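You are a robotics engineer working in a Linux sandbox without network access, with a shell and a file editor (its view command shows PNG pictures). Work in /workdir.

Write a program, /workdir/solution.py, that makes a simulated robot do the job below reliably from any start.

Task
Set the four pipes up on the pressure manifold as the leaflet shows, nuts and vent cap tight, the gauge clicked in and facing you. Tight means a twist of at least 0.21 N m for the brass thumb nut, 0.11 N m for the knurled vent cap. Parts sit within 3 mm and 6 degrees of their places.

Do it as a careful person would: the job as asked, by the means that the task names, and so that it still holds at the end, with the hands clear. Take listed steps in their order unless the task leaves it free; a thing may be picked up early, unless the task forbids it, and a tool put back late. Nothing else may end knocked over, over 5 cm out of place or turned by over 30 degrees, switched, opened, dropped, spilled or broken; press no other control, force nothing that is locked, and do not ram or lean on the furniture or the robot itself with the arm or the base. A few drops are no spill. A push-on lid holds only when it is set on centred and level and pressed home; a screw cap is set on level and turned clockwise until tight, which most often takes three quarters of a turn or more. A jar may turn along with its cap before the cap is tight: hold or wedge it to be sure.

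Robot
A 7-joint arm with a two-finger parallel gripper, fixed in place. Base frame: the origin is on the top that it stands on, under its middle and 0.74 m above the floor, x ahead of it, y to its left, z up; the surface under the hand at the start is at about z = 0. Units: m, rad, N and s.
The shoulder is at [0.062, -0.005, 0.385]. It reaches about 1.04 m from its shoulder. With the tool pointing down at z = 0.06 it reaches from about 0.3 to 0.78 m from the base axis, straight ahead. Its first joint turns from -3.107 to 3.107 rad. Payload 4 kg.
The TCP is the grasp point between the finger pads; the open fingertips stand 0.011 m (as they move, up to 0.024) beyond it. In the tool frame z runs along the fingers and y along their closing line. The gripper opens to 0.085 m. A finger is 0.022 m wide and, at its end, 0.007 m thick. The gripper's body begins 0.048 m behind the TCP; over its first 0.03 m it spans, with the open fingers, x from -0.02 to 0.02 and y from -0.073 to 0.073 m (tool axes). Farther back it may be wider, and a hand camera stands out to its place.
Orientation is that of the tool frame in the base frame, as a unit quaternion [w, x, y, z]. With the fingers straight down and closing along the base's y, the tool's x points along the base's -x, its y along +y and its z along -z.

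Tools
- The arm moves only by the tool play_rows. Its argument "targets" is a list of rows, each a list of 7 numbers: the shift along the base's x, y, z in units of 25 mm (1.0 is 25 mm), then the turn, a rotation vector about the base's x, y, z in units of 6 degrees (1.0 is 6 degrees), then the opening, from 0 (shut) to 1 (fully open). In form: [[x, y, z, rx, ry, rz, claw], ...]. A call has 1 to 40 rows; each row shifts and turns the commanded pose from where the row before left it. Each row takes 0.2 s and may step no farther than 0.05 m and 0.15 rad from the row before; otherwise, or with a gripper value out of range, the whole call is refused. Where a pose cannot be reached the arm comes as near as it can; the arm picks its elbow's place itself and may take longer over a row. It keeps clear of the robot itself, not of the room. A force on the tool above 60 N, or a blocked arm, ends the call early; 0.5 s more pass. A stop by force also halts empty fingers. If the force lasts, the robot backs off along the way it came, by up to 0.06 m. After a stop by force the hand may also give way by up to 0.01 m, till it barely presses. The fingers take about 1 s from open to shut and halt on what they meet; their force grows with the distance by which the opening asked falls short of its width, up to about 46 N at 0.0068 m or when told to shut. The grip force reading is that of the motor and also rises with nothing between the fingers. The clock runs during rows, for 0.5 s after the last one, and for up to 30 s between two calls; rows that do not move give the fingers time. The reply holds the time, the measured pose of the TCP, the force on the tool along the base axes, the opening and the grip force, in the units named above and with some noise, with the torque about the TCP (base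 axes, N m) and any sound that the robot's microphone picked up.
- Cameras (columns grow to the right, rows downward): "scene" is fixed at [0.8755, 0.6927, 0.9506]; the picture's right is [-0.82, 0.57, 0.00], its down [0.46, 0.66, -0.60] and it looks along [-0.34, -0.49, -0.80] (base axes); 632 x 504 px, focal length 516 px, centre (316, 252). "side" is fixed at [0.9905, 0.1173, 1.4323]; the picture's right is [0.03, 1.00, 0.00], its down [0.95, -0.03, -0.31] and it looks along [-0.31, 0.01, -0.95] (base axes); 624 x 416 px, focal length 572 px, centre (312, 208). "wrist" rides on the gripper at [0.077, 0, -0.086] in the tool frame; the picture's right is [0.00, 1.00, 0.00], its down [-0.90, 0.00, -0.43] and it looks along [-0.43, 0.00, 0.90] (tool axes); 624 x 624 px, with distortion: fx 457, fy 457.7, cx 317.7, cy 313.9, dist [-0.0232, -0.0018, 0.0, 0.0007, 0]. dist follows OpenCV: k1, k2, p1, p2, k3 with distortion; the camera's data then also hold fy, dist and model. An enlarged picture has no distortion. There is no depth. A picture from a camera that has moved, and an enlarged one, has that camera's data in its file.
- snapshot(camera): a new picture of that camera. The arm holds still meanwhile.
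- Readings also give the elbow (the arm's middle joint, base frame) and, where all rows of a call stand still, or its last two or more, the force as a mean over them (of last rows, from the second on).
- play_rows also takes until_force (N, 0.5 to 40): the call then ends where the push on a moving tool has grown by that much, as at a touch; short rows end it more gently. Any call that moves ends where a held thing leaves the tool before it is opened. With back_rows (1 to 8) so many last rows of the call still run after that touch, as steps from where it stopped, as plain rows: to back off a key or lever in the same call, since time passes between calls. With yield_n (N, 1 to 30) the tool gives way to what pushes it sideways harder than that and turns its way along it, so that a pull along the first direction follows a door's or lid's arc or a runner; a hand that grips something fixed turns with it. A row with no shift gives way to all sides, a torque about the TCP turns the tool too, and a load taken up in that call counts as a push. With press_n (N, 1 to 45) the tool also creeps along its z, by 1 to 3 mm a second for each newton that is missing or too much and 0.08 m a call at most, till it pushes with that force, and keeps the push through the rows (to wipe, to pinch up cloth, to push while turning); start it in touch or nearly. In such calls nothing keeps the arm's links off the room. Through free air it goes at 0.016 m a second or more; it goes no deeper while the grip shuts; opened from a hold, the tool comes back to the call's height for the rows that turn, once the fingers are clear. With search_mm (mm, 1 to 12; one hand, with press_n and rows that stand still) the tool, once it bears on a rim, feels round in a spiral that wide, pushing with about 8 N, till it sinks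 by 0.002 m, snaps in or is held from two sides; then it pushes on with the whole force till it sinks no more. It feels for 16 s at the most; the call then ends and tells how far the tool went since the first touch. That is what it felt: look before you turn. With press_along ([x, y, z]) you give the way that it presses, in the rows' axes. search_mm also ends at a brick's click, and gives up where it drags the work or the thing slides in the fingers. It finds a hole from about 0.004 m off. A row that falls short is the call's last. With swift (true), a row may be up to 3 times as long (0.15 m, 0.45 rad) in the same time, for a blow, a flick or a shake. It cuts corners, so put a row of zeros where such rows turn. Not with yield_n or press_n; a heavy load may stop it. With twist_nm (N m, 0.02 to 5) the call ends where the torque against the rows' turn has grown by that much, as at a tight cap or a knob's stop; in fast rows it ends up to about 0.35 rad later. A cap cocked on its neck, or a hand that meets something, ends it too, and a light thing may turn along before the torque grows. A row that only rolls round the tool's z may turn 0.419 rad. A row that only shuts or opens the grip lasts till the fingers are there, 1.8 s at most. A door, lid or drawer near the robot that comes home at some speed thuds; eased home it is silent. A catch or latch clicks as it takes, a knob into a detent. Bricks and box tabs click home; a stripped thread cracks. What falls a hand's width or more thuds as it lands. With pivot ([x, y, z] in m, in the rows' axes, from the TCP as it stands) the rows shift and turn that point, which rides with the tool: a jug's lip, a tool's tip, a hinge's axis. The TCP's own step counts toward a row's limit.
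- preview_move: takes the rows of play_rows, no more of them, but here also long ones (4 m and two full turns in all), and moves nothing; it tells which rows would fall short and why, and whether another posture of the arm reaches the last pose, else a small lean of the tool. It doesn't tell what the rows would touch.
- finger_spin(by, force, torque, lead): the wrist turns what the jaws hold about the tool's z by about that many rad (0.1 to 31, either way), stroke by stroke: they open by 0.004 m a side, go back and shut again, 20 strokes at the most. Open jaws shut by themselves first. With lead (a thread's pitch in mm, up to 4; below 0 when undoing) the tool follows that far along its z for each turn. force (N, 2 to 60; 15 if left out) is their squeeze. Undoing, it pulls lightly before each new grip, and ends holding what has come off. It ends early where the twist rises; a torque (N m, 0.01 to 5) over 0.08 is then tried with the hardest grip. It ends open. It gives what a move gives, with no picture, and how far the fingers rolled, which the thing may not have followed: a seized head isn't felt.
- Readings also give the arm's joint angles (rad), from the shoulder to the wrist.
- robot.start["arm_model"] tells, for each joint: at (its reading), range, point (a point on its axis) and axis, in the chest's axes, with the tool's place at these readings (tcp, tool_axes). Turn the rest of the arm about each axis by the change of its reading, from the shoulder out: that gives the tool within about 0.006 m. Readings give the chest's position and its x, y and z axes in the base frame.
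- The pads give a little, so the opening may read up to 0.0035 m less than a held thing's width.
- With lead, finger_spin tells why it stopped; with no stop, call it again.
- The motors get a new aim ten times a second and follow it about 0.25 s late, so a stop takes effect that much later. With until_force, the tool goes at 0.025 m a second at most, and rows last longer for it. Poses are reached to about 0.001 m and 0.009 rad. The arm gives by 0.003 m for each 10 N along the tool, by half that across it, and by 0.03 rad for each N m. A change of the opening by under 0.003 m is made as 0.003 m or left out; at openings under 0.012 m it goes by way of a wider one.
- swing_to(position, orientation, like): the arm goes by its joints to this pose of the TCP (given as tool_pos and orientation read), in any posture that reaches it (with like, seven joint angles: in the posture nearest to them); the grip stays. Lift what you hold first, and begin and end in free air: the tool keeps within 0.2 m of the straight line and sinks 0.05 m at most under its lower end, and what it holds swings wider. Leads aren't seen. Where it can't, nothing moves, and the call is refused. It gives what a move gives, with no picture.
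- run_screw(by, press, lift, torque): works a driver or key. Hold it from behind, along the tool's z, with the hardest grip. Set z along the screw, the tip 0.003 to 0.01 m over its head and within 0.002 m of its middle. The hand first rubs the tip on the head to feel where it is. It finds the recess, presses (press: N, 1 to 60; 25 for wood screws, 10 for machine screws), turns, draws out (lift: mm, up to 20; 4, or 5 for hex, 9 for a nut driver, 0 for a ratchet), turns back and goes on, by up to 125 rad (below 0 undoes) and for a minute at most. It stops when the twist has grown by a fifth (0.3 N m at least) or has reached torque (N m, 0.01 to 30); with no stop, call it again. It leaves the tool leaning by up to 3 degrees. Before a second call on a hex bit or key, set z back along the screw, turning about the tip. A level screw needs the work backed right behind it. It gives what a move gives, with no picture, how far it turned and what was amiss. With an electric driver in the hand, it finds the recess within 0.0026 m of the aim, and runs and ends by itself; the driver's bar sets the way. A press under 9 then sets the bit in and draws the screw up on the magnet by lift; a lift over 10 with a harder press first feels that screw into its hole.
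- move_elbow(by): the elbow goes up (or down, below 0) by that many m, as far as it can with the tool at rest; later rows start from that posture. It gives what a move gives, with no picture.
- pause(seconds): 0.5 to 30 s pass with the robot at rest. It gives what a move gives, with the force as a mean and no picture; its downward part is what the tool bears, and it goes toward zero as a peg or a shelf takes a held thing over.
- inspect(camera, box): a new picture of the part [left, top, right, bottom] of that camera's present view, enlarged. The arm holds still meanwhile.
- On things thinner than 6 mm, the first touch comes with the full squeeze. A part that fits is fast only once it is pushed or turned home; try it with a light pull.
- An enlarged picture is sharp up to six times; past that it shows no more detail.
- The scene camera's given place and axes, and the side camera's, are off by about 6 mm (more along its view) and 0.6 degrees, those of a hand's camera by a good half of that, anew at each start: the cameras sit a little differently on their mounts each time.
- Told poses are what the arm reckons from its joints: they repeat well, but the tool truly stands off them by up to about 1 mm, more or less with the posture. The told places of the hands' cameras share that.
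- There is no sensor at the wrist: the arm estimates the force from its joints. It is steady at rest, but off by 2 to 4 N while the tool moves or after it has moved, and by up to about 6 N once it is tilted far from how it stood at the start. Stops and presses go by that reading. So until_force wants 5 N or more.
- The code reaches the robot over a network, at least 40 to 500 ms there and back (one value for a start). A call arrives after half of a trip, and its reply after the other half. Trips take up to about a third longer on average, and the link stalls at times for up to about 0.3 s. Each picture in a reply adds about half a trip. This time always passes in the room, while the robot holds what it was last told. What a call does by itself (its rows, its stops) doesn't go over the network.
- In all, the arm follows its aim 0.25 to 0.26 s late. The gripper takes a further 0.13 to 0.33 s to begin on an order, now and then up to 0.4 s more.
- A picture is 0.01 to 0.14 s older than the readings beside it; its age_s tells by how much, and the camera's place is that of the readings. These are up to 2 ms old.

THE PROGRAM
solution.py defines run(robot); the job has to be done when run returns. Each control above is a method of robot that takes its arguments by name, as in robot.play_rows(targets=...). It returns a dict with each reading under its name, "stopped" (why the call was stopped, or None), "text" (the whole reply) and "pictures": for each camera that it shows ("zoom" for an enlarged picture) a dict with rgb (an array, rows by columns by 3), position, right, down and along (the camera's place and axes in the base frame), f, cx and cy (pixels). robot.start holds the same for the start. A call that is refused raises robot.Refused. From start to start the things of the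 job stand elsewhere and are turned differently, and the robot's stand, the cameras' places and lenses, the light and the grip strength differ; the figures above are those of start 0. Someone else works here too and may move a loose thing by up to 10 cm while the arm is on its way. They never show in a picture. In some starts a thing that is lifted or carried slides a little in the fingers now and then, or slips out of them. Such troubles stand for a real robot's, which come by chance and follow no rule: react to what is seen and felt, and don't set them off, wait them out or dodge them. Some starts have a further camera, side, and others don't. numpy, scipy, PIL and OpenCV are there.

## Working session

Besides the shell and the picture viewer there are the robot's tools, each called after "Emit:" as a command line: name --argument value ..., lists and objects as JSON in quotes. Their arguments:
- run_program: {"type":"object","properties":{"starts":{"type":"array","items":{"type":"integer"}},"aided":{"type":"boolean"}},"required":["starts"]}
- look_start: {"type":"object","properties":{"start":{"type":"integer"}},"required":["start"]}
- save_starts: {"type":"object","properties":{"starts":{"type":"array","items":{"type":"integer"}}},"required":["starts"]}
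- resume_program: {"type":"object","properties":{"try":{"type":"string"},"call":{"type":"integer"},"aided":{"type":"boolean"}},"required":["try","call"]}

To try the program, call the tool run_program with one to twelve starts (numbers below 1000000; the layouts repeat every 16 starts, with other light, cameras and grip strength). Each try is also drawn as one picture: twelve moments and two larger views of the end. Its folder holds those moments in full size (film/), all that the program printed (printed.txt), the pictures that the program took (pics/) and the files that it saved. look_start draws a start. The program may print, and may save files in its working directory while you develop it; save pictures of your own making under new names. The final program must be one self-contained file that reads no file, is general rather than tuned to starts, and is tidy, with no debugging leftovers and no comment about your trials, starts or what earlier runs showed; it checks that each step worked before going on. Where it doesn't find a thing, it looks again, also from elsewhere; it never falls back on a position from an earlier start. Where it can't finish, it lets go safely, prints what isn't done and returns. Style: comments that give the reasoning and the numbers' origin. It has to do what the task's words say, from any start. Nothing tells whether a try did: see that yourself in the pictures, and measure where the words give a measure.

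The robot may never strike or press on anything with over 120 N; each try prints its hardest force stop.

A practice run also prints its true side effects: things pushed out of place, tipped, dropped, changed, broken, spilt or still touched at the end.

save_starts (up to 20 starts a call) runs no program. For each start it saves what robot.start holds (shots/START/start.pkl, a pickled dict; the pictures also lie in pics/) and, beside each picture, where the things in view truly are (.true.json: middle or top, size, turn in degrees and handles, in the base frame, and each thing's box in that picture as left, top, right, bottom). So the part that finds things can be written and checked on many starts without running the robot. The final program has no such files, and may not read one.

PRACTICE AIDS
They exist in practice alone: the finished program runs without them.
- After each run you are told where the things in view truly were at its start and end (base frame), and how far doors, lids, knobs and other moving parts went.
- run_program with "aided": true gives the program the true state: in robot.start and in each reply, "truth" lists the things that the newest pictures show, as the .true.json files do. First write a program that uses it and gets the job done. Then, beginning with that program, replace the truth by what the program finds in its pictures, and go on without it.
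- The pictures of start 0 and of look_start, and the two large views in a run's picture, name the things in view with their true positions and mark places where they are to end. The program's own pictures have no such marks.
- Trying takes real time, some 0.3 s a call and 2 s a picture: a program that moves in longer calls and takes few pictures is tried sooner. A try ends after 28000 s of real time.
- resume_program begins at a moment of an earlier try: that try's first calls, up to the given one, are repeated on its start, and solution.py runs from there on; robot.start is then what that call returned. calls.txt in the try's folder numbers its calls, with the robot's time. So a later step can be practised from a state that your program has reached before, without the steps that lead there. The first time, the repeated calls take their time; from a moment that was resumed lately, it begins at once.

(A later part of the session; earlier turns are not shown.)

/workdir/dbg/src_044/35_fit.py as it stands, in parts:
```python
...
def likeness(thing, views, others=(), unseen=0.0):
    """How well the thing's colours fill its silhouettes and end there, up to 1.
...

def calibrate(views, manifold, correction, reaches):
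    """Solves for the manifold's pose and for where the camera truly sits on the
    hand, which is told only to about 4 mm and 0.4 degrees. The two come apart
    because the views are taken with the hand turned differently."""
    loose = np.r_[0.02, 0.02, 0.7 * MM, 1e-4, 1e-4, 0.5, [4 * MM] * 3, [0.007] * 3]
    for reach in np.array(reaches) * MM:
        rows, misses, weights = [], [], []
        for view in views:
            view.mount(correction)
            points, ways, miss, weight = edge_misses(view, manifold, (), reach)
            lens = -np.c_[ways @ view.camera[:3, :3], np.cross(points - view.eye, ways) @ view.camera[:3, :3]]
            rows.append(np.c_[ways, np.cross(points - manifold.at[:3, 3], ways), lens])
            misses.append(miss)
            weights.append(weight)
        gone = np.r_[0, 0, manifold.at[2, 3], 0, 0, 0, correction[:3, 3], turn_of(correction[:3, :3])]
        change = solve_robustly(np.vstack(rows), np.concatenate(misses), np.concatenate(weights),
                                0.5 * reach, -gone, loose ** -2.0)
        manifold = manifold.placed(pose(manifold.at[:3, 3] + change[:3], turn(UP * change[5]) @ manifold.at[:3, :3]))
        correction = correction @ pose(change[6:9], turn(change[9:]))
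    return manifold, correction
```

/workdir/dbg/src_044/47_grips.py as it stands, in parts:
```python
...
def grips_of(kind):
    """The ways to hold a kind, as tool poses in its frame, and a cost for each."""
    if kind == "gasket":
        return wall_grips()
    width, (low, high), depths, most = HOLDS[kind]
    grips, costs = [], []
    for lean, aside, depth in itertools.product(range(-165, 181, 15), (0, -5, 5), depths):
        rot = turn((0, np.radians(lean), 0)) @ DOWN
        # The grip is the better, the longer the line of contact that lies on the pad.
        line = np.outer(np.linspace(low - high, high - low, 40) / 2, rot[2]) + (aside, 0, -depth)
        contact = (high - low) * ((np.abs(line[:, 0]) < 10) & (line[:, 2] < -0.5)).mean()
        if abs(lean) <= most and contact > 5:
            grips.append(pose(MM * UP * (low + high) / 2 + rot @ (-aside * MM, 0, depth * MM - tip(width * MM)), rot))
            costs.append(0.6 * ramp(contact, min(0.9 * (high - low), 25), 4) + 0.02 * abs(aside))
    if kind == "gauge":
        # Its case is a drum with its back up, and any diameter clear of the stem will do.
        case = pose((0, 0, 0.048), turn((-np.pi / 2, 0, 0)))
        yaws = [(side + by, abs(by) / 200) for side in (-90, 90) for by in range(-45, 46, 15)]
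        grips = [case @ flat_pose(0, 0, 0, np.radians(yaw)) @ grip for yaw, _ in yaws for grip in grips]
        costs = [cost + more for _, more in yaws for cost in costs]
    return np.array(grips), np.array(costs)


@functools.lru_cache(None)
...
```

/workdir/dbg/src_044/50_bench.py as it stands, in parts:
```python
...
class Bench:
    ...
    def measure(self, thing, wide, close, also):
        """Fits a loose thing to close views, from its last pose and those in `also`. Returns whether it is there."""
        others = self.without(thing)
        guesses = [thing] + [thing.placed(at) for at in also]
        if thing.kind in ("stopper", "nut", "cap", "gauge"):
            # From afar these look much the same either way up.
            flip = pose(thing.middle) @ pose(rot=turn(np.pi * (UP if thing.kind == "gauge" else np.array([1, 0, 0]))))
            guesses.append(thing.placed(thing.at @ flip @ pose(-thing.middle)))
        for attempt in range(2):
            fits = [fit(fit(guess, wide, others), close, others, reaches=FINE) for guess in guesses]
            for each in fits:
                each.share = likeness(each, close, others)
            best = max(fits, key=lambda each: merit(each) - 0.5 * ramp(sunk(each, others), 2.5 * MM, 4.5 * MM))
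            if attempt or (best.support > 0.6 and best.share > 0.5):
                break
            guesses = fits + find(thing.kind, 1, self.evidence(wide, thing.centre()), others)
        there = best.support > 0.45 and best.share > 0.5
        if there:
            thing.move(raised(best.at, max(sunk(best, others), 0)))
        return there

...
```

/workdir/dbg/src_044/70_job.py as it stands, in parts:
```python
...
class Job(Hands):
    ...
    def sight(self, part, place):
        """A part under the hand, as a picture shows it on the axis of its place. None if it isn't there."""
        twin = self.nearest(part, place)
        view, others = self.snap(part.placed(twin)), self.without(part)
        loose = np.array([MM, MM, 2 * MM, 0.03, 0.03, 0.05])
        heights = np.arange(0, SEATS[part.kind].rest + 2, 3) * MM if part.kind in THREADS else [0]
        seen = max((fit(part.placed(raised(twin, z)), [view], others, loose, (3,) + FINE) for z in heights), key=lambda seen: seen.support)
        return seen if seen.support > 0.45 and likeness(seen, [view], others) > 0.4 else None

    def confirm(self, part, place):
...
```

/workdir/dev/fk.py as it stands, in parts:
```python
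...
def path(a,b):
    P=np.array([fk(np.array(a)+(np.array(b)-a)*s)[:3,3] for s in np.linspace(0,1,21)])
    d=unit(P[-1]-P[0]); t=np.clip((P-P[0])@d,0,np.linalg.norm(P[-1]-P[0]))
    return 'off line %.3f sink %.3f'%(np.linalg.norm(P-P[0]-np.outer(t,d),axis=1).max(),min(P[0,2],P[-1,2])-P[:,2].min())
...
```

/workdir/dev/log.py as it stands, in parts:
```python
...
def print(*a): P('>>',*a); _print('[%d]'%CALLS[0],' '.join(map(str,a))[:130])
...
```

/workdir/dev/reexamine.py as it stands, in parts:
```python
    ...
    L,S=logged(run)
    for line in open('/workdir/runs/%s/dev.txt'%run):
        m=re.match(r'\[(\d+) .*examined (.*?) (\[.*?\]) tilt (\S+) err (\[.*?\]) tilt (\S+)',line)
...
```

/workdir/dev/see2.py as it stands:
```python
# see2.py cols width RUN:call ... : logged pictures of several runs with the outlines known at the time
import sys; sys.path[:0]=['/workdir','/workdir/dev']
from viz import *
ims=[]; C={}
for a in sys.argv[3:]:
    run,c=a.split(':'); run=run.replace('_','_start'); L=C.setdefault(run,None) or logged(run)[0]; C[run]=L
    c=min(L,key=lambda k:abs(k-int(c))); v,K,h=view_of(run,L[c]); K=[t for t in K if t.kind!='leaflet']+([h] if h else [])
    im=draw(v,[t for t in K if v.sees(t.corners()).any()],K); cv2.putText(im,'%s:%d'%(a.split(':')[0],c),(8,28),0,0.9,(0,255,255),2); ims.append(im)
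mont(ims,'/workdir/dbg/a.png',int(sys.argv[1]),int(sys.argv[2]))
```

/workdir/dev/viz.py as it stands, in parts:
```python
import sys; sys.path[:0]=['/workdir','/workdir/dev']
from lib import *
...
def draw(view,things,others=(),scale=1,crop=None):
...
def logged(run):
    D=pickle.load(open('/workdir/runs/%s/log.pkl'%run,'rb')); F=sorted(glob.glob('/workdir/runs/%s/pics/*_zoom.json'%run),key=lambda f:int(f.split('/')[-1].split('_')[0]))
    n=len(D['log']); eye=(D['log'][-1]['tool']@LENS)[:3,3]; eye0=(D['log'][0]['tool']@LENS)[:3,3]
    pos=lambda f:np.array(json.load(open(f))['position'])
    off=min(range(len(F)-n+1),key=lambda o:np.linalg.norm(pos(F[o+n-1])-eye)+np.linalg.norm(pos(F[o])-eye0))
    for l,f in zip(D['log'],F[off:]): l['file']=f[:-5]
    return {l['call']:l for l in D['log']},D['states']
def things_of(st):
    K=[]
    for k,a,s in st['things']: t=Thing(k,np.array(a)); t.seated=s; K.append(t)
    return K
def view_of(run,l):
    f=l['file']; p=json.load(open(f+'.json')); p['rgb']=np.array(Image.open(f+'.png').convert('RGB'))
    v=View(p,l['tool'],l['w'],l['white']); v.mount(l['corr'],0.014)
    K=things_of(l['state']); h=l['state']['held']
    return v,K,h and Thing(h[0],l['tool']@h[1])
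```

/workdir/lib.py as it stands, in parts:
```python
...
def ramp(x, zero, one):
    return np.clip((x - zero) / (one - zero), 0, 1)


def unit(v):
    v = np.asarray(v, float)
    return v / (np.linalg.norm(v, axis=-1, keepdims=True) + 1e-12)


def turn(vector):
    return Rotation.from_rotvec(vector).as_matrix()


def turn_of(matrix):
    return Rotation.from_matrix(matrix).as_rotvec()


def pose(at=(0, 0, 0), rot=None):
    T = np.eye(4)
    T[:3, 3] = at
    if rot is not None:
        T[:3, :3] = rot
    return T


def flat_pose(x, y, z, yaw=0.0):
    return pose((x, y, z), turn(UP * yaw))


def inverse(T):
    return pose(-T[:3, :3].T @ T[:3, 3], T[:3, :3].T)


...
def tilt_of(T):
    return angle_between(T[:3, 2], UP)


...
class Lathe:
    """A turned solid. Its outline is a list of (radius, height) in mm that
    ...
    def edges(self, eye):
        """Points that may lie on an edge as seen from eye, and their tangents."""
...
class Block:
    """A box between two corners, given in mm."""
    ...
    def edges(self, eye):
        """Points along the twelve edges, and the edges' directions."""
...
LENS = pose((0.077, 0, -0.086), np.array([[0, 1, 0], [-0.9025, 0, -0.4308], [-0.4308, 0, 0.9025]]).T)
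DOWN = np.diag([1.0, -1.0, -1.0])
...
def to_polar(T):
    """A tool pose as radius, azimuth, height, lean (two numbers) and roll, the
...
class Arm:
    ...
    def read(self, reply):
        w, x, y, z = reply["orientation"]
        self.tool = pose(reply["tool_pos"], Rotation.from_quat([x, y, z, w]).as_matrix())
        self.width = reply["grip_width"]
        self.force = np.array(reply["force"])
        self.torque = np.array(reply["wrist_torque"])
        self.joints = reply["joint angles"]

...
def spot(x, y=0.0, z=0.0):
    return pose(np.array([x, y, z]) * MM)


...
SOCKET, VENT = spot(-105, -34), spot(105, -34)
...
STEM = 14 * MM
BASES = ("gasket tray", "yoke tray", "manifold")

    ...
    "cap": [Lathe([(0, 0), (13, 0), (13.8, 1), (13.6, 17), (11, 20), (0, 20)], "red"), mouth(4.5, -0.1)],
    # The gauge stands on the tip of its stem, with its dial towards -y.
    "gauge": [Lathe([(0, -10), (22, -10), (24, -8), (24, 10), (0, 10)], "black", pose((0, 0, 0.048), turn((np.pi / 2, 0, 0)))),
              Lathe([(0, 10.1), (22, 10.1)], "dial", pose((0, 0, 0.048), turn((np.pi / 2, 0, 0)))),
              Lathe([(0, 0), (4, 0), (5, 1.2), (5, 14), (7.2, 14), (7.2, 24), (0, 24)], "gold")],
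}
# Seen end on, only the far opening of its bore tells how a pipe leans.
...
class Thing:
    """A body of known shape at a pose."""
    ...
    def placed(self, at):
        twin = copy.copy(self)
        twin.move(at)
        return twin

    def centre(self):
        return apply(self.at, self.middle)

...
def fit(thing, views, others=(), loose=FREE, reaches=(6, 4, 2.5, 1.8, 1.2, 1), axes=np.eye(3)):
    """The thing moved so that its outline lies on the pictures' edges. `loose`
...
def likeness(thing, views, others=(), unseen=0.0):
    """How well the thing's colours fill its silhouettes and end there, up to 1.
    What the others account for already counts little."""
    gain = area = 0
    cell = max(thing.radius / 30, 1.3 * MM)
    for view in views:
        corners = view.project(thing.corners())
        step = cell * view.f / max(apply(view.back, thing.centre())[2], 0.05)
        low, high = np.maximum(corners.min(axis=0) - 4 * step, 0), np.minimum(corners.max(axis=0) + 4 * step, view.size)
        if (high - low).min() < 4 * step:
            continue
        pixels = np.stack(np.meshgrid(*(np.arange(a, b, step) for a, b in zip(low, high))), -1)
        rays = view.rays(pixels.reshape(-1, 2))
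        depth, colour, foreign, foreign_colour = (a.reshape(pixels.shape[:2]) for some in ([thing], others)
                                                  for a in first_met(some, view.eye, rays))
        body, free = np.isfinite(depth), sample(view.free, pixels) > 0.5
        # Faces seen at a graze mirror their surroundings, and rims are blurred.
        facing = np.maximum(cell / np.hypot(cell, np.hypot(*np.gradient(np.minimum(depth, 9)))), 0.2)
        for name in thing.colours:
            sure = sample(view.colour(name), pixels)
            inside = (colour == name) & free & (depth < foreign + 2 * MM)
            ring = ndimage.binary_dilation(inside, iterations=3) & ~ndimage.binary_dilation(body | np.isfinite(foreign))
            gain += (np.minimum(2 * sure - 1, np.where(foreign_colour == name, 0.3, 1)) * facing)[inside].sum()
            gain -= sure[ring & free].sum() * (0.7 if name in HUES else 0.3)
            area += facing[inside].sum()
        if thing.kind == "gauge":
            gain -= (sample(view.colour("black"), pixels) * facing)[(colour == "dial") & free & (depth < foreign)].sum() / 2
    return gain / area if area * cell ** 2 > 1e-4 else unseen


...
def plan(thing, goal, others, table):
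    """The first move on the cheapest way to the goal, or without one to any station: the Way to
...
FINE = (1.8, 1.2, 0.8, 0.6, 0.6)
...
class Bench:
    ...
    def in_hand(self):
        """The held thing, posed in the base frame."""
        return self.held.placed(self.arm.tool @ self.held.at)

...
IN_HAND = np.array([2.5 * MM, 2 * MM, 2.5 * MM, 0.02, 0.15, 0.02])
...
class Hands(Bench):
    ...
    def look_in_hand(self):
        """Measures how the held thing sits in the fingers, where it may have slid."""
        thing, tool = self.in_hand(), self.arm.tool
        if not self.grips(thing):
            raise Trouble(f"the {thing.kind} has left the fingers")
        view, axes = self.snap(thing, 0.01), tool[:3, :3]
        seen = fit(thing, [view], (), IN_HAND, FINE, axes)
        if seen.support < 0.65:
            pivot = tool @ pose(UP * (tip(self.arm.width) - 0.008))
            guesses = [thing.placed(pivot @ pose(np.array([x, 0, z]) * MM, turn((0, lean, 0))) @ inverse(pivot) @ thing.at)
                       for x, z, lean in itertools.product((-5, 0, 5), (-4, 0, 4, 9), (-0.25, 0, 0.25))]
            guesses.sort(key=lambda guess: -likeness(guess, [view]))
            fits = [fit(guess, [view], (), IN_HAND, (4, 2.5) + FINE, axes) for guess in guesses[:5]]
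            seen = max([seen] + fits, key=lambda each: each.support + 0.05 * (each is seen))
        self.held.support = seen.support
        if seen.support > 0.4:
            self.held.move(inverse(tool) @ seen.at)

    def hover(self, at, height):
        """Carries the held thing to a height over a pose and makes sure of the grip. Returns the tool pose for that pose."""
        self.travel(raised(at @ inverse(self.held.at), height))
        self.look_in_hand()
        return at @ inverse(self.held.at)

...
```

View /workdir/dbg/a.png

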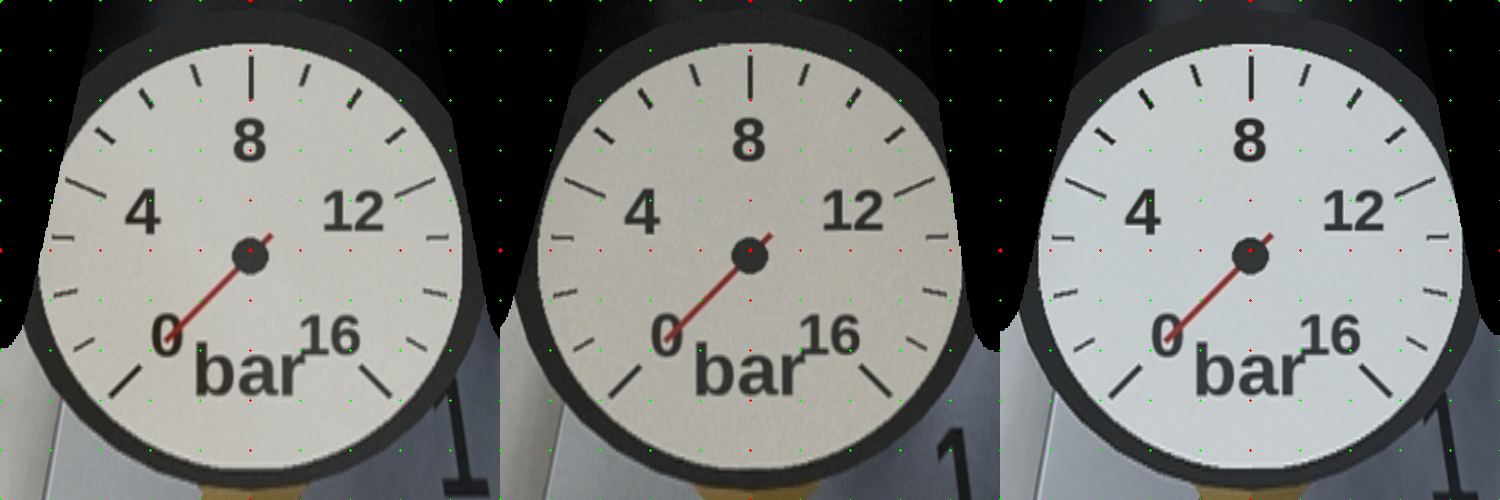

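```bash
cd /workdir && python - <<'E'
import re
def sub(f,a,b,n=1):
    s=open(f).read(); assert s.count(a)>=1,(f,a); open(f,'w').write(s.replace(a,b) if n==0 else s.replace(a,b,n))
sub('src/25_parts.py','''BASES = (''','''# The middle of its case, with z out of the dial and y away from the stem.
CASE = pose((0, 0, 0.048), turn((np.pi / 2, 0, 0)))
BASES = (''')
sub('src/25_parts.py','''    # The gauge stands on the tip of its stem, with its dial towards -y.
    "gauge": [Lathe([(0, -10), (22, -10), (24, -8), (24, 10), (0, 10)], "black", pose((0, 0, 0.048), turn((np.pi / 2, 0, 0)))),
              Lathe([(0, 10.1), (22, 10.1)], "dial", pose((0, 0, 0.048), turn((np.pi / 2, 0, 0)))),
              Lathe([(0, 0), (4, 0), (5, 1.2), (5, 14), (7.2, 14), (7.2, 24), (0, 24)], "gold")],
''','''    # The gauge stands on the tip of its stem, with its dial towards -y. On that are five long ticks and the needle.
    "gauge": [Lathe([(0, -10), (22, -10), (24, -8), (24, 10), (0, 10)], "black", CASE), Lathe([(0, 10.4), (21.2, 10.4)], "dial", CASE),
              Lathe([(0, 0), (4, 0), (5, 1.2), (5, 14), (7.2, 14), (7.2, 24), (0, 24)], "gold")]
    + [Block((-0.3, start, 10.4), (0.3, end, 10.45), "hole", CASE @ flat_pose(0, 0, 0, np.radians(angle)))
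       for start, end, angle in [(15.7, 20, 67.5 * k) for k in range(-2, 3)] + [(2, 12, 135)]],
''')
sub('src/60_hands.py','''        self.held.support = seen.support
''','''        if thing.kind == "gauge":
            seen = self.rolled([thing, seen], view)
        self.held.support = seen.support
''')
sub('src/60_hands.py','''    def hover(self''','''    def rolled(self, guesses, view):
        """The gauge's round case may roll between the pads. Only its stem and the marks on its dial show that."""
        facing, closing = guesses[0].at[:3, 1], self.arm.tool[:3, 1]
        axes, loose = np.c_[facing, closing, np.cross(facing, closing)], IN_HAND + (0, 0, 0, 0.1, 0, 0)
        fits = [fit(guess.placed(guess.at @ CASE @ flat_pose(0, 0, 0, roll) @ inverse(CASE)), [view], (), loose, FINE, axes)
                for guess in guesses for roll in np.arange(-3, 4) * 0.1]
        return max(fits, key=lambda each: each.support)

    def hover(self''')
E
python build.py >/dev/null; cat > dev/roll.py <<'E'
# roll.py RUN... : replays look_in_hand for the gauge; prints the roll against the closing line
import sys,re; sys.path[:0]=['/workdir','/workdir/dev']
from viz import *
import lib,time
class A: pass
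ims=[]
for run in sys.argv[1:]:
    L,S=logged(run)
    for line in open('/workdir/runs/%s/dev.txt'%run):
        m=re.match(r'\[(\d+) .*in hand (.*) w (\S+) moved (\[.*?\]) (\[.*?\]) sup (\S+)',line)
        if not m or 'gauge' not in m[2] or int(m[1]) not in L: continue
        l=L[int(m[1])]; v,K,h=view_of(run,l)
        b=Hands.__new__(Hands); b.arm=A(); b.arm.tool=l['tool']; b.arm.width=l['w']; b.things=K; b.held=Thing(h.kind,np.array(l['state']['held'][1])); b.snap=lambda *a:v; b.grips=lambda t:True
        a=b.held.placed(b.held.at); t0=time.time()
        b.look_in_hand()
        d=inverse(a.at@CASE)@b.held.at@CASE
        sight=np.degrees(np.arccos(unit(v.eye-h.centre())@-h.at[:3,1]))
        print(run[-2:],m[1],'w',m[3],'dial at %3.0f old'%sight,m[6],'new %.2f'%b.held.support,'shift',np.round(d[:3,3]*1e3,1).tolist(),'turn',np.round(np.degrees(turn_of(d[:3,:3])),1).tolist(),'%.1fs'%(time.time()-t0),flush=True)
        im=draw(v,[b.in_hand()],[]); cv2.putText(im,'%s:%s'%(run[-2:],m[1]),(8,48),0,1.7,(0,255,255),3); ims.append(cv2.resize(im,(312,312),interpolation=cv2.INTER_AREA))
pickle.dump(ims,open('/workdir/dbg/roll.pkl','wb'))
E
python dev/roll.py 044_start{50,51,52,54,55,58,64}
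```

```text
50 1135 w 48.0 dial at 179 old 0.73 new 0.73 shift [-0.2, -0.2, 0.7] turn [0.6, -0.0, -0.0] 0.3s
50 1139 w 48.0 dial at 178 old 0.71 new 0.71 shift [-0.3, -0.5, -0.5] turn [0.2, -0.1, 0.1] 0.3s
50 1166 w 48.0 dial at  57 old 0.67 new 0.85 shift [-0.5, 0.5, -0.4] turn [-0.0, 0.1, -0.4] 0.3s
50 1170 w 48.0 dial at  56 old 0.74 new 0.88 shift [0.4, 0.1, -0.5] turn [0.1, -0.1, -0.1] 0.3s
50 1210 w 48.0 dial at  55 old 0.70 new 0.85 shift [-0.2, -0.0, 0.1] turn [-0.2, -0.3, 0.2] 0.3s
50 1214 w 48.0 dial at  55 old 0.75 new 0.87 shift [0.2, 0.4, 0.3] turn [-0.1, -0.1, -0.1] 0.3s
51 1178 w 47.9 dial at 171 old 0.76 new 0.76 shift [-0.3, -0.4, 0.7] turn [0.2, 0.0, -0.1] 0.3s
51 1183 w 47.6 dial at 171 old 0.55 new 0.78 shift [0.2, 0.7, 0.3] turn [-1.4, -0.1, -6.4] 0.5s
51 1208 w 47.6 dial at  53 old 0.60 new 0.91 shift [1.0, 0.3, 0.6] turn [0.4, 0.0, -2.9] 0.3s
51 1212 w 47.6 dial at  53 old 0.52 new 0.88 shift [-0.8, 0.4, 1.0] turn [-0.0, -0.0, -4.6] 0.5s
51 1225 w 47.6 dial at  55 old 0.55 new 0.90 shift [0.1, -0.1, -0.6] turn [-4.6, 0.1, -7.4] 0.5s
51 1271 w 47.9 dial at 150 old 0.64 new 0.66 shift [0.3, 0.0, 1.2] turn [0.0, 0.1, -17.6] 0.5s
51 1276 w 47.9 dial at 151 old 0.63 new 0.71 shift [-0.3, -0.3, 0.7] turn [-0.4, -0.5, -11.6] 0.5s
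51 1304 w 47.9 dial at 171 old 0.80 new 0.80 shift [-1.0, -0.8, 0.4] turn [0.3, 0.0, 0.2] 0.3s
51 1309 w 47.9 dial at 171 old 0.78 new 0.79 shift [0.5, 0.2, -0.7] turn [0.0, -0.0, -0.2] 0.3s
51 1341 w 47.9 dial at  55 old 0.68 new 0.88 shift [-0.1, 0.2, -0.0] turn [0.3, -0.1, 0.1] 0.3s
51 1345 w 47.6 dial at  54 old 0.53 new 0.91 shift [0.7, 2.2, 0.9] turn [-0.1, 0.1, 4.0] 0.5s
52 1209 w 48.1 dial at 165 old 0.72 new 0.72 shift [-0.1, 0.0, 1.2] turn [0.1, -0.2, -0.7] 0.2s
52 1215 w 48.1 dial at 166 old 0.74 new 0.76 shift [-0.7, 0.2, -0.2] turn [-0.0, -0.1, -1.0] 0.3s
52 1238 w 48.1 dial at  97 old 0.74 new 0.75 shift [-0.3, -1.4, 2.4] turn [-3.5, 0.2, 6.0] 0.5s
52 1243 w 48.1 dial at  95 old 0.78 new 0.79 shift [-0.1, 0.1, -0.7] turn [0.1, 0.1, -5.7] 0.2s
52 1255 w 48.1 dial at  94 old 0.23 new 0.23 shift [0.0, -0.0, 0.0] turn [-0.0, 0.0, -0.0] 0.5s
52 1298 w 47.7 dial at 151 old 0.79 new 0.79 shift [0.5, -0.5, 1.4] turn [0.1, 0.2, -0.2] 0.3s
52 1303 w 47.7 dial at 151 old 0.68 new 0.68 shift [-0.6, 0.2, 0.0] turn [0.0, 0.0, -0.0] 0.3s
52 1327 w 48.1 dial at  97 old 0.90 new 0.92 shift [-0.4, -0.5, 0.6] turn [-0.1, 0.1, 11.6] 0.3s
52 1332 w 48.1 dial at  97 old 0.96 new 0.97 shift [0.0, -0.8, -0.2] turn [0.0, 0.1, -0.0] 0.3s
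52 1361 w 48.1 dial at  55 old 0.70 new 0.91 shift [-0.5, 0.4, -0.1] turn [-0.0, -0.1, 1.3] 0.3s
52 1366 w 48.1 dial at  55 old 0.71 new 0.89 shift [1.1, 0.2, 0.5] turn [0.2, 0.0, 0.5] 0.3s
54 1072 w 48.1 dial at 174 old 0.71 new 0.72 shift [-1.3, 0.5, -0.0] turn [0.2, -0.0, -0.3] 0.3s
54 1082 w 48.1 dial at 174 old 0.72 new 0.72 shift [0.9, -0.3, -0.2] turn [-0.1, -0.0, -0.1] 0.3s
54 1119 w 48.1 dial at 170 old 0.85 new 0.85 shift [-0.2, -0.0, 0.6] turn [0.4, 0.0, 0.2] 0.3s
54 1124 w 48.1 dial at 171 old 0.75 new 0.75 shift [-0.1, 0.4, 0.2] turn [0.1, 0.0, 0.1] 0.3s
54 1154 w 47.1 dial at  56 old 0.60 new 0.89 shift [-0.6, 0.2, -0.3] turn [0.1, 0.1, 3.1] 0.3s
54 1158 w 47.1 dial at  55 old 0.48 new 0.88 shift [0.8, 0.6, 0.5] turn [0.2, 0.0, 2.9] 0.6s
55 1222 w 48.0 dial at 138 old 0.81 new 0.81 shift [0.0, 0.5, -0.3] turn [-0.3, -0.2, -0.1] 0.3s
55 1226 w 48.0 dial at 138 old 0.84 new 0.84 shift [0.3, -0.4, 0.1] turn [-0.1, -0.0, -0.1] 0.3s
55 1252 w 48.0 dial at 111 old 0.87 new 0.87 shift [-0.2, 0.3, 0.2] turn [-0.1, -0.1, 0.1] 0.3s
55 1257 w 48.0 dial at 111 old 0.90 new 0.92 shift [0.5, -0.9, 0.1] turn [0.1, -0.1, -0.1] 0.2s
55 1289 w 47.2 dial at  56 old 0.52 new 0.89 shift [0.2, 0.9, 0.2] turn [0.2, 0.2, -9.9] 0.6s
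55 1293 w 47.2 dial at  57 old 0.50 new 0.88 shift [-0.4, -1.2, -0.8] turn [-1.5, 0.1, -9.9] 0.5s
55 1428 w 47.6 dial at  13 old 0.62 new 0.88 shift [0.5, -0.5, -1.0] turn [-0.4, 1.7, 0.1] 0.3s
55 1433 w 47.6 dial at  13 old 0.60 new 0.84 shift [-1.4, -0.4, -0.0] turn [-0.5, 1.6, 0.4] 0.3s
55 1460 w 48.0 dial at  56 old 0.73 new 0.91 shift [-0.3, -0.1, 0.1] turn [0.2, 0.1, 0.7] 0.3s
55 1464 w 48.0 dial at  56 old 0.71 new 0.90 shift [0.4, 0.4, 0.3] turn [-0.0, 0.2, 0.1] 0.3s
58 1171 w 48.0 dial at 153 old 0.77 new 0.80 shift [-0.5, 0.5, 0.0] turn [-0.1, -0.2, 8.1] 0.3s
58 1177 w 47.6 dial at 153 old 0.55 new 0.67 shift [0.2, -0.0, -0.2] turn [-0.7, 0.7, -5.8] 0.5s
58 1203 w 48.0 dial at 112 old 0.80 new 0.80 shift [-0.4, 0.0, 0.4] turn [-0.1, -0.2, -0.0] 0.3s
58 1208 w 48.0 dial at 113 old 0.80 new 0.81 shift [0.3, -0.6, -0.9] turn [0.2, 0.0, 0.2] 0.3s
58 1238 w 47.2 dial at  57 old 0.59 new 0.90 shift [-0.5, -0.0, -0.4] turn [0.1, 0.0, 8.3] 0.6s
58 1243 w 47.2 dial at  59 old 0.51 new 0.90 shift [-0.0, -6.3, 0.4] turn [-2.9, 0.3, 11.1] 0.6s
58 1293 w 48.0 dial at 177 old 0.80 new 0.80 shift [0.6, 0.0, 0.8] turn [0.3, 0.0, -0.0] 0.3s
58 1298 w 48.0 dial at 176 old 0.73 new 0.73 shift [-0.1, 0.2, 0.1] turn [0.1, 0.0, -0.0] 0.3s
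58 1323 w 48.0 dial at  57 old 0.70 new 0.88 shift [-0.1, -0.6, -0.3] turn [-0.0, -0.1, -0.1] 0.3s
58 1327 w 48.0 dial at  57 old 0.73 new 0.89 shift [-0.7, 0.6, -0.4] turn [0.1, -0.0, -0.2] 0.3s
64 1301 w 48.1 dial at 155 old 0.59 new 0.62 shift [-0.1, 0.8, -0.3] turn [-0.2, 0.2, 8.7] 0.5s
64 1306 w 48.1 dial at 155 old 0.63 new 0.66 shift [0.3, -0.0, -0.2] turn [0.1, -0.1, 17.3] 0.5s
64 1328 w 48.1 dial at 100 old 0.93 new 0.93 shift [-0.4, -0.1, -0.2] turn [-0.2, 0.1, 0.1] 0.2s
64 1333 w 48.1 dial at  99 old 0.94 new 0.98 shift [-0.5, 0.0, 0.8] turn [-0.0, -0.1, 5.8] 0.2s
64 1362 w 47.2 dial at  57 old 0.64 new 0.91 shift [-0.8, 0.8, 0.4] turn [0.1, -0.1, 9.9] 0.5s
64 1366 w 47.2 dial at  58 old 0.56 new 0.86 shift [0.5, -0.2, -0.4] turn [0.0, -0.1, 9.8] 0.4s
64 1419 w 47.5 dial at 113 old 0.68 new 0.70 shift [-0.7, -0.4, 0.1] turn [-0.1, -0.0, 0.6] 0.2s
64 1424 w 47.5 dial at 113 old 0.70 new 0.70 shift [-0.5, 0.1, 0.2] turn [-0.1, -0.1, 0.0] 0.2s
64 1450 w 47.5 dial at  57 old 0.56 new 0.88 shift [-0.6, 0.4, 0.1] turn [0.3, -0.1, 4.8] 0.4s
64 1455 w 47.5 dial at  59 old 0.55 new 0.88 shift [-0.1, -0.9, -1.4] turn [-1.5, 0.0, 4.8] 0.4s
```

```bash
cd /workdir && python dev/see2.py 5 330 044_52:1225 044_52:1227 044_52:1238 044_52:1243 044_52:1245 044_64:1316 044_64:1318 044_64:1328 044_64:1333 044_64:1335 044_55:1237 044_55:1239 044_55:1252 044_55:1257 044_55:1259 044_51:1271 044_51:1276 044_64:1301 044_58:1171 044_58:1177
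```

```text
(no output)
```

View /workdir/dbg/a.png

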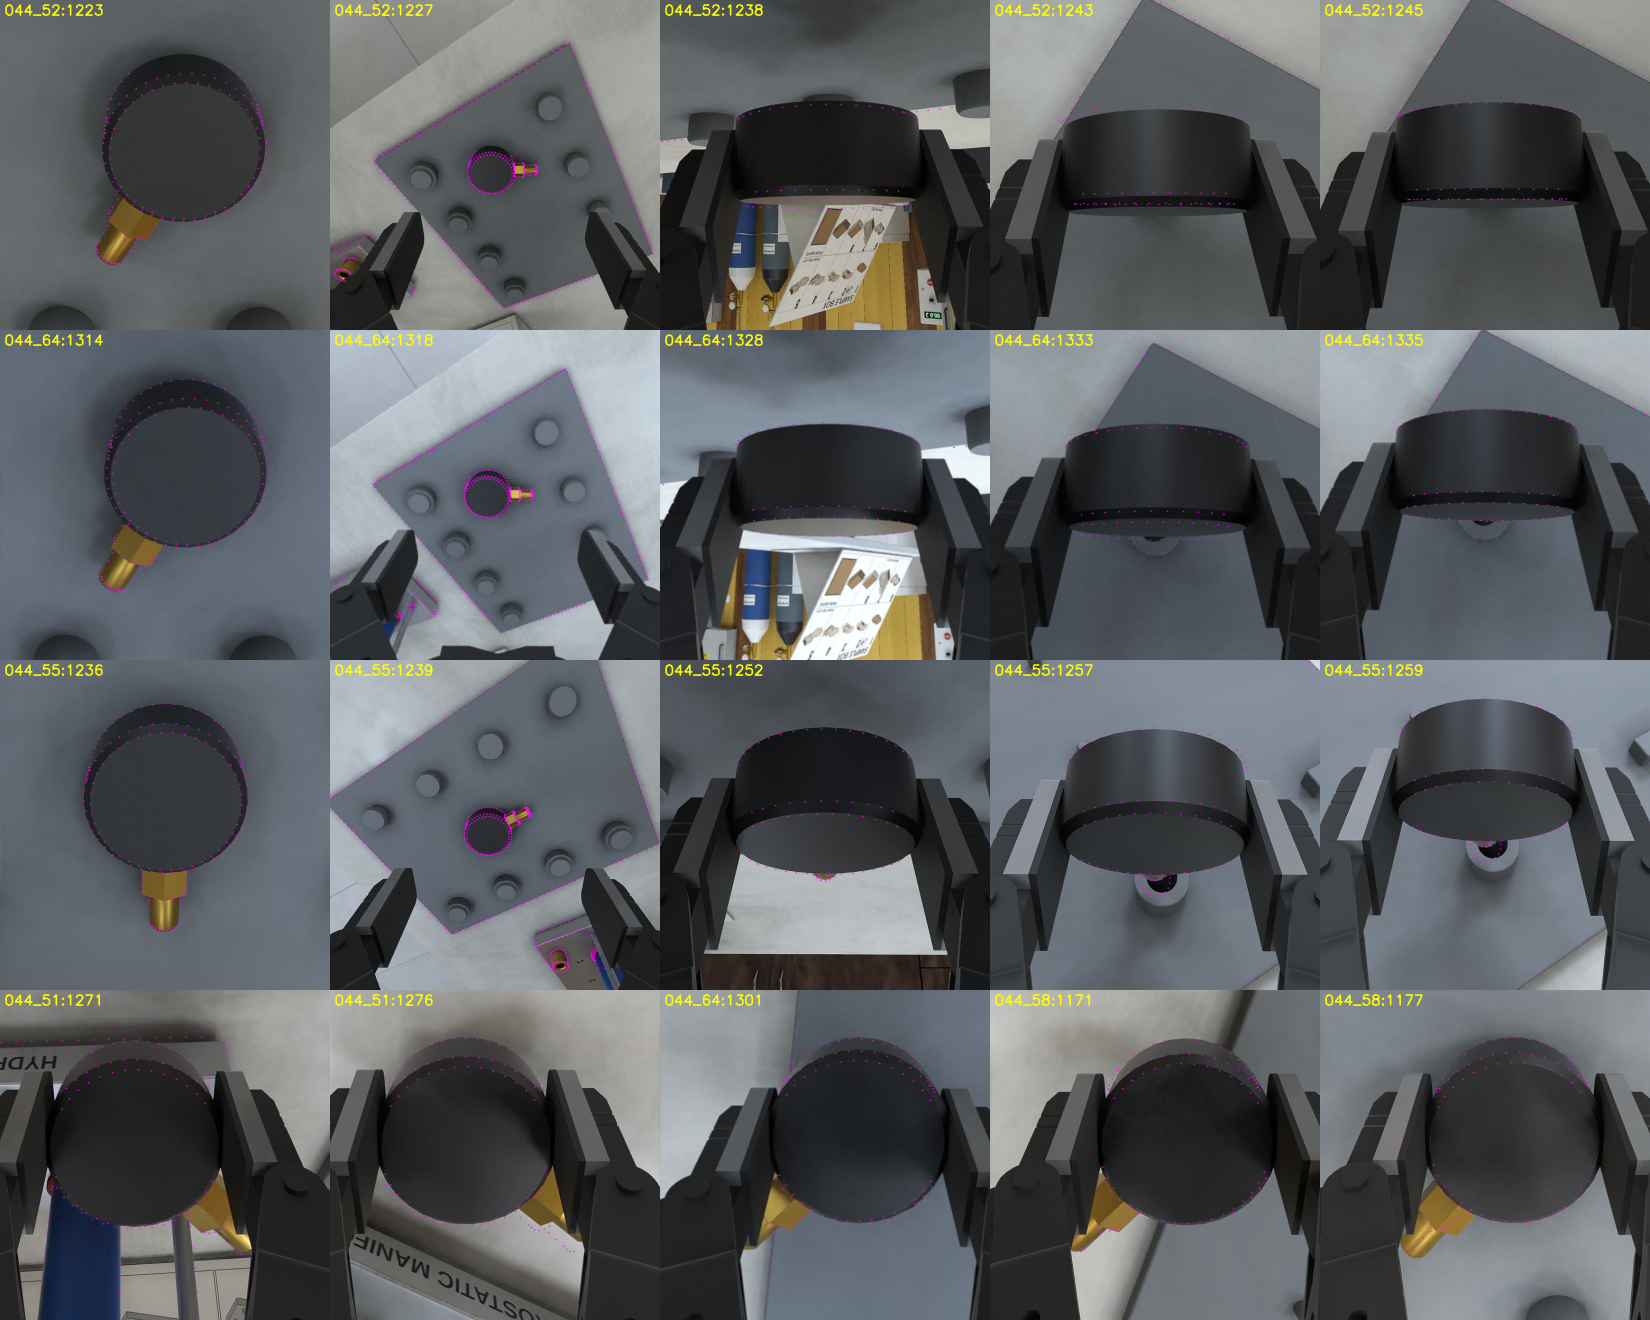

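```bash
cd /workdir && cat > dev/sub.py <<'E'
def sub(f,a,b):
    s=open(f).read(); assert s.count(a)==1,(f,s.count(a),a); open(f,'w').write(s.replace(a,b))
E
python - <<'E'
import sys; sys.path.insert(0,'dev')
from sub import sub
sub('src/60_hands.py','''        fits = [fit(guess.placed(guess.at @ CASE @ flat_pose(0, 0, 0, roll) @ inverse(CASE)), [view], (), loose, FINE, axes)
                for guess in guesses for roll in np.arange(-3, 4) * 0.1]
        return max(fits, key=lambda each: each.support)
''','''        fits = [(fit(guess.placed(guess.at @ CASE @ flat_pose(0, 0, 0, roll) @ inverse(CASE)), [view], (), loose, FINE, axes), roll)
                for guess in guesses for roll in np.arange(-3, 4) * 0.1]
        # Where both are hidden, all rolls fit alike.
        return max(fits, key=lambda each: each[0].support + 0.06 * (each[1] == 0))[0]
''')
sub('src/47_grips.py','''        case = pose((0, 0, 0.048), turn((-np.pi / 2, 0, 0)))
        yaws = [(side + by, abs(by) / 200) for side in (-90, 90) for by in range(-45, 46, 15)]
        grips = [case @ flat_pose(0, 0, 0, np.radians(yaw)) @ grip for yaw, _ in yaws for grip in grips]
        costs = [cost + more for _, more in yaws for cost in costs]
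''','''        yaws = [(side + by, abs(by) / 200) for side in (-90, 90) for by in range(-45, 46, 15)]
        grips = [CASE @ pose(rot=DOWN) @ flat_pose(0, 0, 0, np.radians(yaw)) @ grip for yaw, _ in yaws for grip in grips]
        # Seen edge on, the case hides both its dial and its stem.
        costs = [cost + more for _, more in yaws for cost in costs]
        costs += 0.5 * ramp(np.abs(unit((inverse(CASE) @ grips @ LENS)[:, :3, 3])[:, 2]), 0.55, 0.4)
''')
sub('src/70_job.py','''        return seen if seen.support > 0.45 and likeness(seen, [view], others) > 0.4 else None
''','''        return seen if shows(seen.support, likeness(seen, [view], others)) else None
''')
sub('src/50_bench.py','''        there = best.support > 0.45 and best.share > 0.5
''','''        there = shows(best.support, best.share)
''')
sub('src/35_fit.py','''def calibrate(views''','''def shows(support, share):
    """Whether a fitted thing is really there. Glare can wash the colour out of brass, but not its edges."""
    return support > 0.75 or (support > 0.45 and share > 0.45)


def calibrate(views''')
E
python build.py >/dev/null; python - <<'E'
import sys; sys.path[:0]=['/workdir','/workdir/dev']
from viz import *
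import re,glob
print(np.allclose(CASE@pose(rot=DOWN),pose((0, 0, 0.048), turn((-np.pi / 2, 0, 0)))))
for run in sorted(glob.glob('runs/044_start*')):
    run=run[5:]; L,S=logged(run)
    for line in open('runs/%s/dev.txt'%run):
        m=re.match(r'\[(\d+) .*plan gauge (.*)',line)
        if not m or 'goal' in m[2] or 'None' in m[2]: continue
        c=min(k for k in L if k>int(m[1])); st=L[c]['state']; K=things_of(st); g=[t for t in K if t.kind=='gauge'][0]; M=[t for t in K if t.kind=='manifold'][0]
        goal=M.at@SOCKET@spot(0,0,25.5); r=plan(g,goal,[t for t in K if t is not g],np.array(st['table']))
        if not r: print(run,m[1],m[2],'None'); continue
        eye=(inverse(r[0].at@CASE)@r[0].tool@LENS)[:3,3]
        print(run[-2:],m[1],m[2],'| new lean %.0f > %.0f'%(180-np.degrees(tilt_of(r[0].tool)),180-np.degrees(tilt_of(r[1].tool))),'tilt %.0f'%np.degrees(tilt_of(r[1].at)),'dial at %.0f'%np.degrees(np.arccos(unit(eye)[2])),'roll %.1f'%to_polar(r[1].tool)[5],flush=True)
E
```

```text
True
50 1124 lean 30 gap 7.0 > lean 60 station [207.0, 357.0, 12.0] tilt 0 | new lean 30 > 60 tilt 0 dial at 174 roll 1.7
51 1167 lean 39 gap 7.0 > lean 45 station [218.0, 282.0, 12.0] tilt 0 | new lean 39 > 45 tilt 0 dial at 174 roll 1.3
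51 1260 lean 18 gap 7.0 > lean 15 station [622.0, 161.0, 10.0] tilt 90 | new lean 18 > 15 tilt 90 dial at 156 roll 0.9
51 1294 lean 45 gap 7.0 > lean 45 station [213.0, 288.0, 12.0] tilt 0 | new lean 45 > 45 tilt 0 dial at 174 roll -1.3
52 1197 lean 26 gap 7.0 > lean 30 station [554.0, -147.0, 18.0] tilt 90 | new lean 26 > 30 tilt 90 dial at 171 roll 2.0
52 1228 lean 45 gap 7.0 > lean 45 station [400.0, 542.0, 12.0] tilt 0 | new lean 45 > 45 tilt 0 dial at 174 roll 1.6
52 1289 lean 15 gap 7.0 > lean 15 station [554.0, -143.0, 18.0] tilt 90 | new lean 15 > 15 tilt 90 dial at 127 roll -1.1
52 1317 lean 45 gap 7.0 > lean 45 station [406.0, 526.0, 12.0] tilt 0 | new lean 45 > 45 tilt 0 dial at 174 roll 1.6
53 1307 lean 30 gap 7.0 > lean 61 station [200.0, 367.0, 12.0] tilt 0 | new lean 30 > 61 tilt 0 dial at 174 roll 1.4
54 1058 lean 39 gap 7.0 > lean 60 station [147.0, 221.0, 12.0] tilt 0 | new lean 39 > 60 tilt 0 dial at 171 roll -1.9
54 1105 lean 45 gap 7.0 > lean 45 station [147.0, 221.0, 12.0] tilt 0 | new lean 45 > 45 tilt 0 dial at 174 roll -1.4
55 1208 lean 0 gap 7.0 > lean 0 station [464.0, -268.0, 18.0] tilt 90 | new lean 0 > 0 tilt 90 dial at 142 roll 1.5
55 1240 lean 30 gap 7.0 > lean 60 station [422.0, 393.0, 12.0] tilt 0 | new lean 30 > 60 tilt 0 dial at 114 roll -1.3
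55 1415 lean 44 gap 2.5 > lean 52 station [423.0, 392.0, 12.0] tilt 0 | new lean 44 > 52 tilt 0 dial at 9 roll 0.6
58 1160 lean 16 gap 7.0 > lean 15 station [468.0, -264.0, 18.0] tilt 90 | new lean 16 > 15 tilt 90 dial at 156 roll -0.9
58 1191 lean 30 gap 7.0 > lean 60 station [413.0, 389.0, 12.0] tilt 0 | new lean 30 > 60 tilt 0 dial at 171 roll 1.4
58 1282 lean 30 gap 7.0 > lean 60 station [413.0, 389.0, 12.0] tilt 0 | new lean 30 > 60 tilt 0 dial at 171 roll 1.4
61 1165 lean 30 gap 7.0 > lean 60 station [401.0, 442.0, 12.0] tilt 0 | new lean 30 > 60 tilt 0 dial at 171 roll 1.7
63 1184 lean 15 gap 7.0 > lean 15 station [500.0, -32.0, 18.0] tilt 90 | new lean 15 > 15 tilt 90 dial at 157 roll -1.7
63 1218 lean 45 gap 7.0 > lean 45 station [399.0, 591.0, 12.0] tilt 0 | new lean 45 > 45 tilt 0 dial at 174 roll 2.1
64 1292 lean 15 gap 7.0 > lean 15 station [554.0, -99.0, 18.0] tilt 90 | new lean 0 > 0 tilt 90 dial at 142 roll -0.6
64 1319 lean 45 gap 7.0 > lean 45 station [424.0, 587.0, 12.0] tilt 0 | new lean 45 > 45 tilt 0 dial at 174 roll -2.0
64 1406 lean 30 gap 7.0 > lean 61 station [424.0, 586.0, 12.0] tilt 0 | new lean 30 > 61 tilt 0 dial at 114 roll 1.0
```

```bash
cd /workdir && cat dev/t_capgauge.py dev/t_all.py; grep -n -B6 -A12 "60 N\|above 60" runs/044_start61/dev.txt | cut -c1-200 | head -60; grep -h "STOP" runs/044_start61/dev.txt | grep -v "force F\|twist" | head
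```

```text
def run(robot):
    b=begin(robot); arm=b.arm; VERBOSE[0]=True
    try:
        phantoms(b)
        cap=b.one('cap'); place=VENT@spot(0,0,30)
        b.examine(cap); b.fetch(cap,raised(b.goal(place),0.003)); b.put_in(place); checkpoint(b,'cap on')
        op=width_of('cap')+0.009
        tools=stroke(cap.placed(b.goal(place)),b.without(cap),op); P('rows',len(tools),dg(tilt_of(tools[0])))
        stalls=0
        for k in range(6):
            tools=b.come_over(cap,place,tools,op); s=b.sight(cap,place); P('cap',s and (mm(b.offset(s,place)[:2]),s.support))
            if stalls>=2: break
            arm.line(tools[0],0.004,until_force=BUMP)
            for j in range(4):
                t=b.wring(cap,tools,op,0.25); stalls=stalls+1 if t is not None and t<0.3 else 0
                if stalls>=2: break
            arm.line(raised(arm.aim,0.04),0.008)
        cap.seated=True; checkpoint(b,'cap done')
        g=b.one('gauge'); place=SOCKET@spot(0,0,24)
        b.examine(g); b.fetch(g,b.goal(place)); way=b.align(place); checkpoint(b,'gauge over')
        for f in (6,8,12,16,20):
            arm.line(raised(way.tool,-0.012),0.001,until_force=f); P('gauge down',Z(b,way.tool),[l for l in arm.reply['text'].split('\n') if 'click' in l or 'sound' in l])
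        checkpoint(b,'gauge down')
        b.let_go(way.opening); s=b.sight(g,place); P('gauge',s and (mm(b.offset(s,place)[:2]),s.support))
    except Trouble as e: P('TROUBLE',e)
    finally: save()
def run(robot):
    b=begin(robot)
    try:
        prepare(b); b.work(); verdict(b); print('DONE')
    except Trouble as e: print('GIVING UP',e)
    finally: save()
    b.withdraw()
11-[167 229s]   track manifold [-0.5, 0.3] -0.05 sup 0.55
12-[173 235s]   hanging [0.8, 12.1] tilt 8.3 err [-0.4, -1.0, -0.7] tilt 14
13-[177 244s]   track manifold [-0.2, -0.1] -0.01 sup 0.53
14-[183 252s]   STOP row 8: force F [1.1, 0.8, 1.3]
15-[185 253s]   hanging [0.7, 11.7] tilt 17.6 err [0.4, -0.8, -0.1] tilt 14
16-[190 265s]   track manifold [0.6, -0.1] -0.06 sup 0.61
17:[192 269s]   STOP row 12: the force on the tool passed its limit at 60 N (the readings are from after the st F [0.8, -0.4, -1.5]
18-[194 271s]   hanging [0.7, 0.8] tilt 0.4 err [0.8, -0.2, -0.0] tilt 0
19-[194 271s] == gasket on port 1 (real 484 cpu 59 rss 337)
20-[204 281s] examined gasket [467.7, -133.4, 21.7] tilt 0.2 err [0.7, -0.4, -0.3] tilt 0
21-[214 311s]   pushed, opening 52.0
22-[223 319s] examined gasket [476.8, -161.8, 16.5] tilt 22.5 err [-0.2, 0.2, 0.5] tilt 22
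23-[223 319s]   plan gasket lean 11 gap 7.0 > lean 30 goal
24-[236 336s]   in hand gasket w 6.1 moved [-0.7, 0.0, -1.2] [-0.1, -0.1, -0.1] sup 0.76
25-[241 346s]   in hand gasket w 6.1 moved [-0.3, -0.1, -0.4] [-0.1, 0.2, -0.1] sup 0.79
26-[242 346s]   track manifold [-0.9, -0.1] 0.04 sup 0.55
27-[248 353s]   hanging [0.2, 14.8] tilt 7.5 err [-0.3, -0.7, 2.0] tilt 16
28-[253 363s]   track manifold [0.4, 0.1] 0.01 sup 0.56
29-[257 369s]   hanging [0.4, 0.6] tilt 0.8 err [0.6, -0.7, -0.3] tilt 0
[192 269s]   STOP row 12: the force on the tool passed its limit at 60 N (the readings are from after the st F [0.8, -0.4, -1.5]
[1184 1961s]   STOP row 3: it sank and bears again, or is held from two sides F [2.1, 0.6, 0.8]
```

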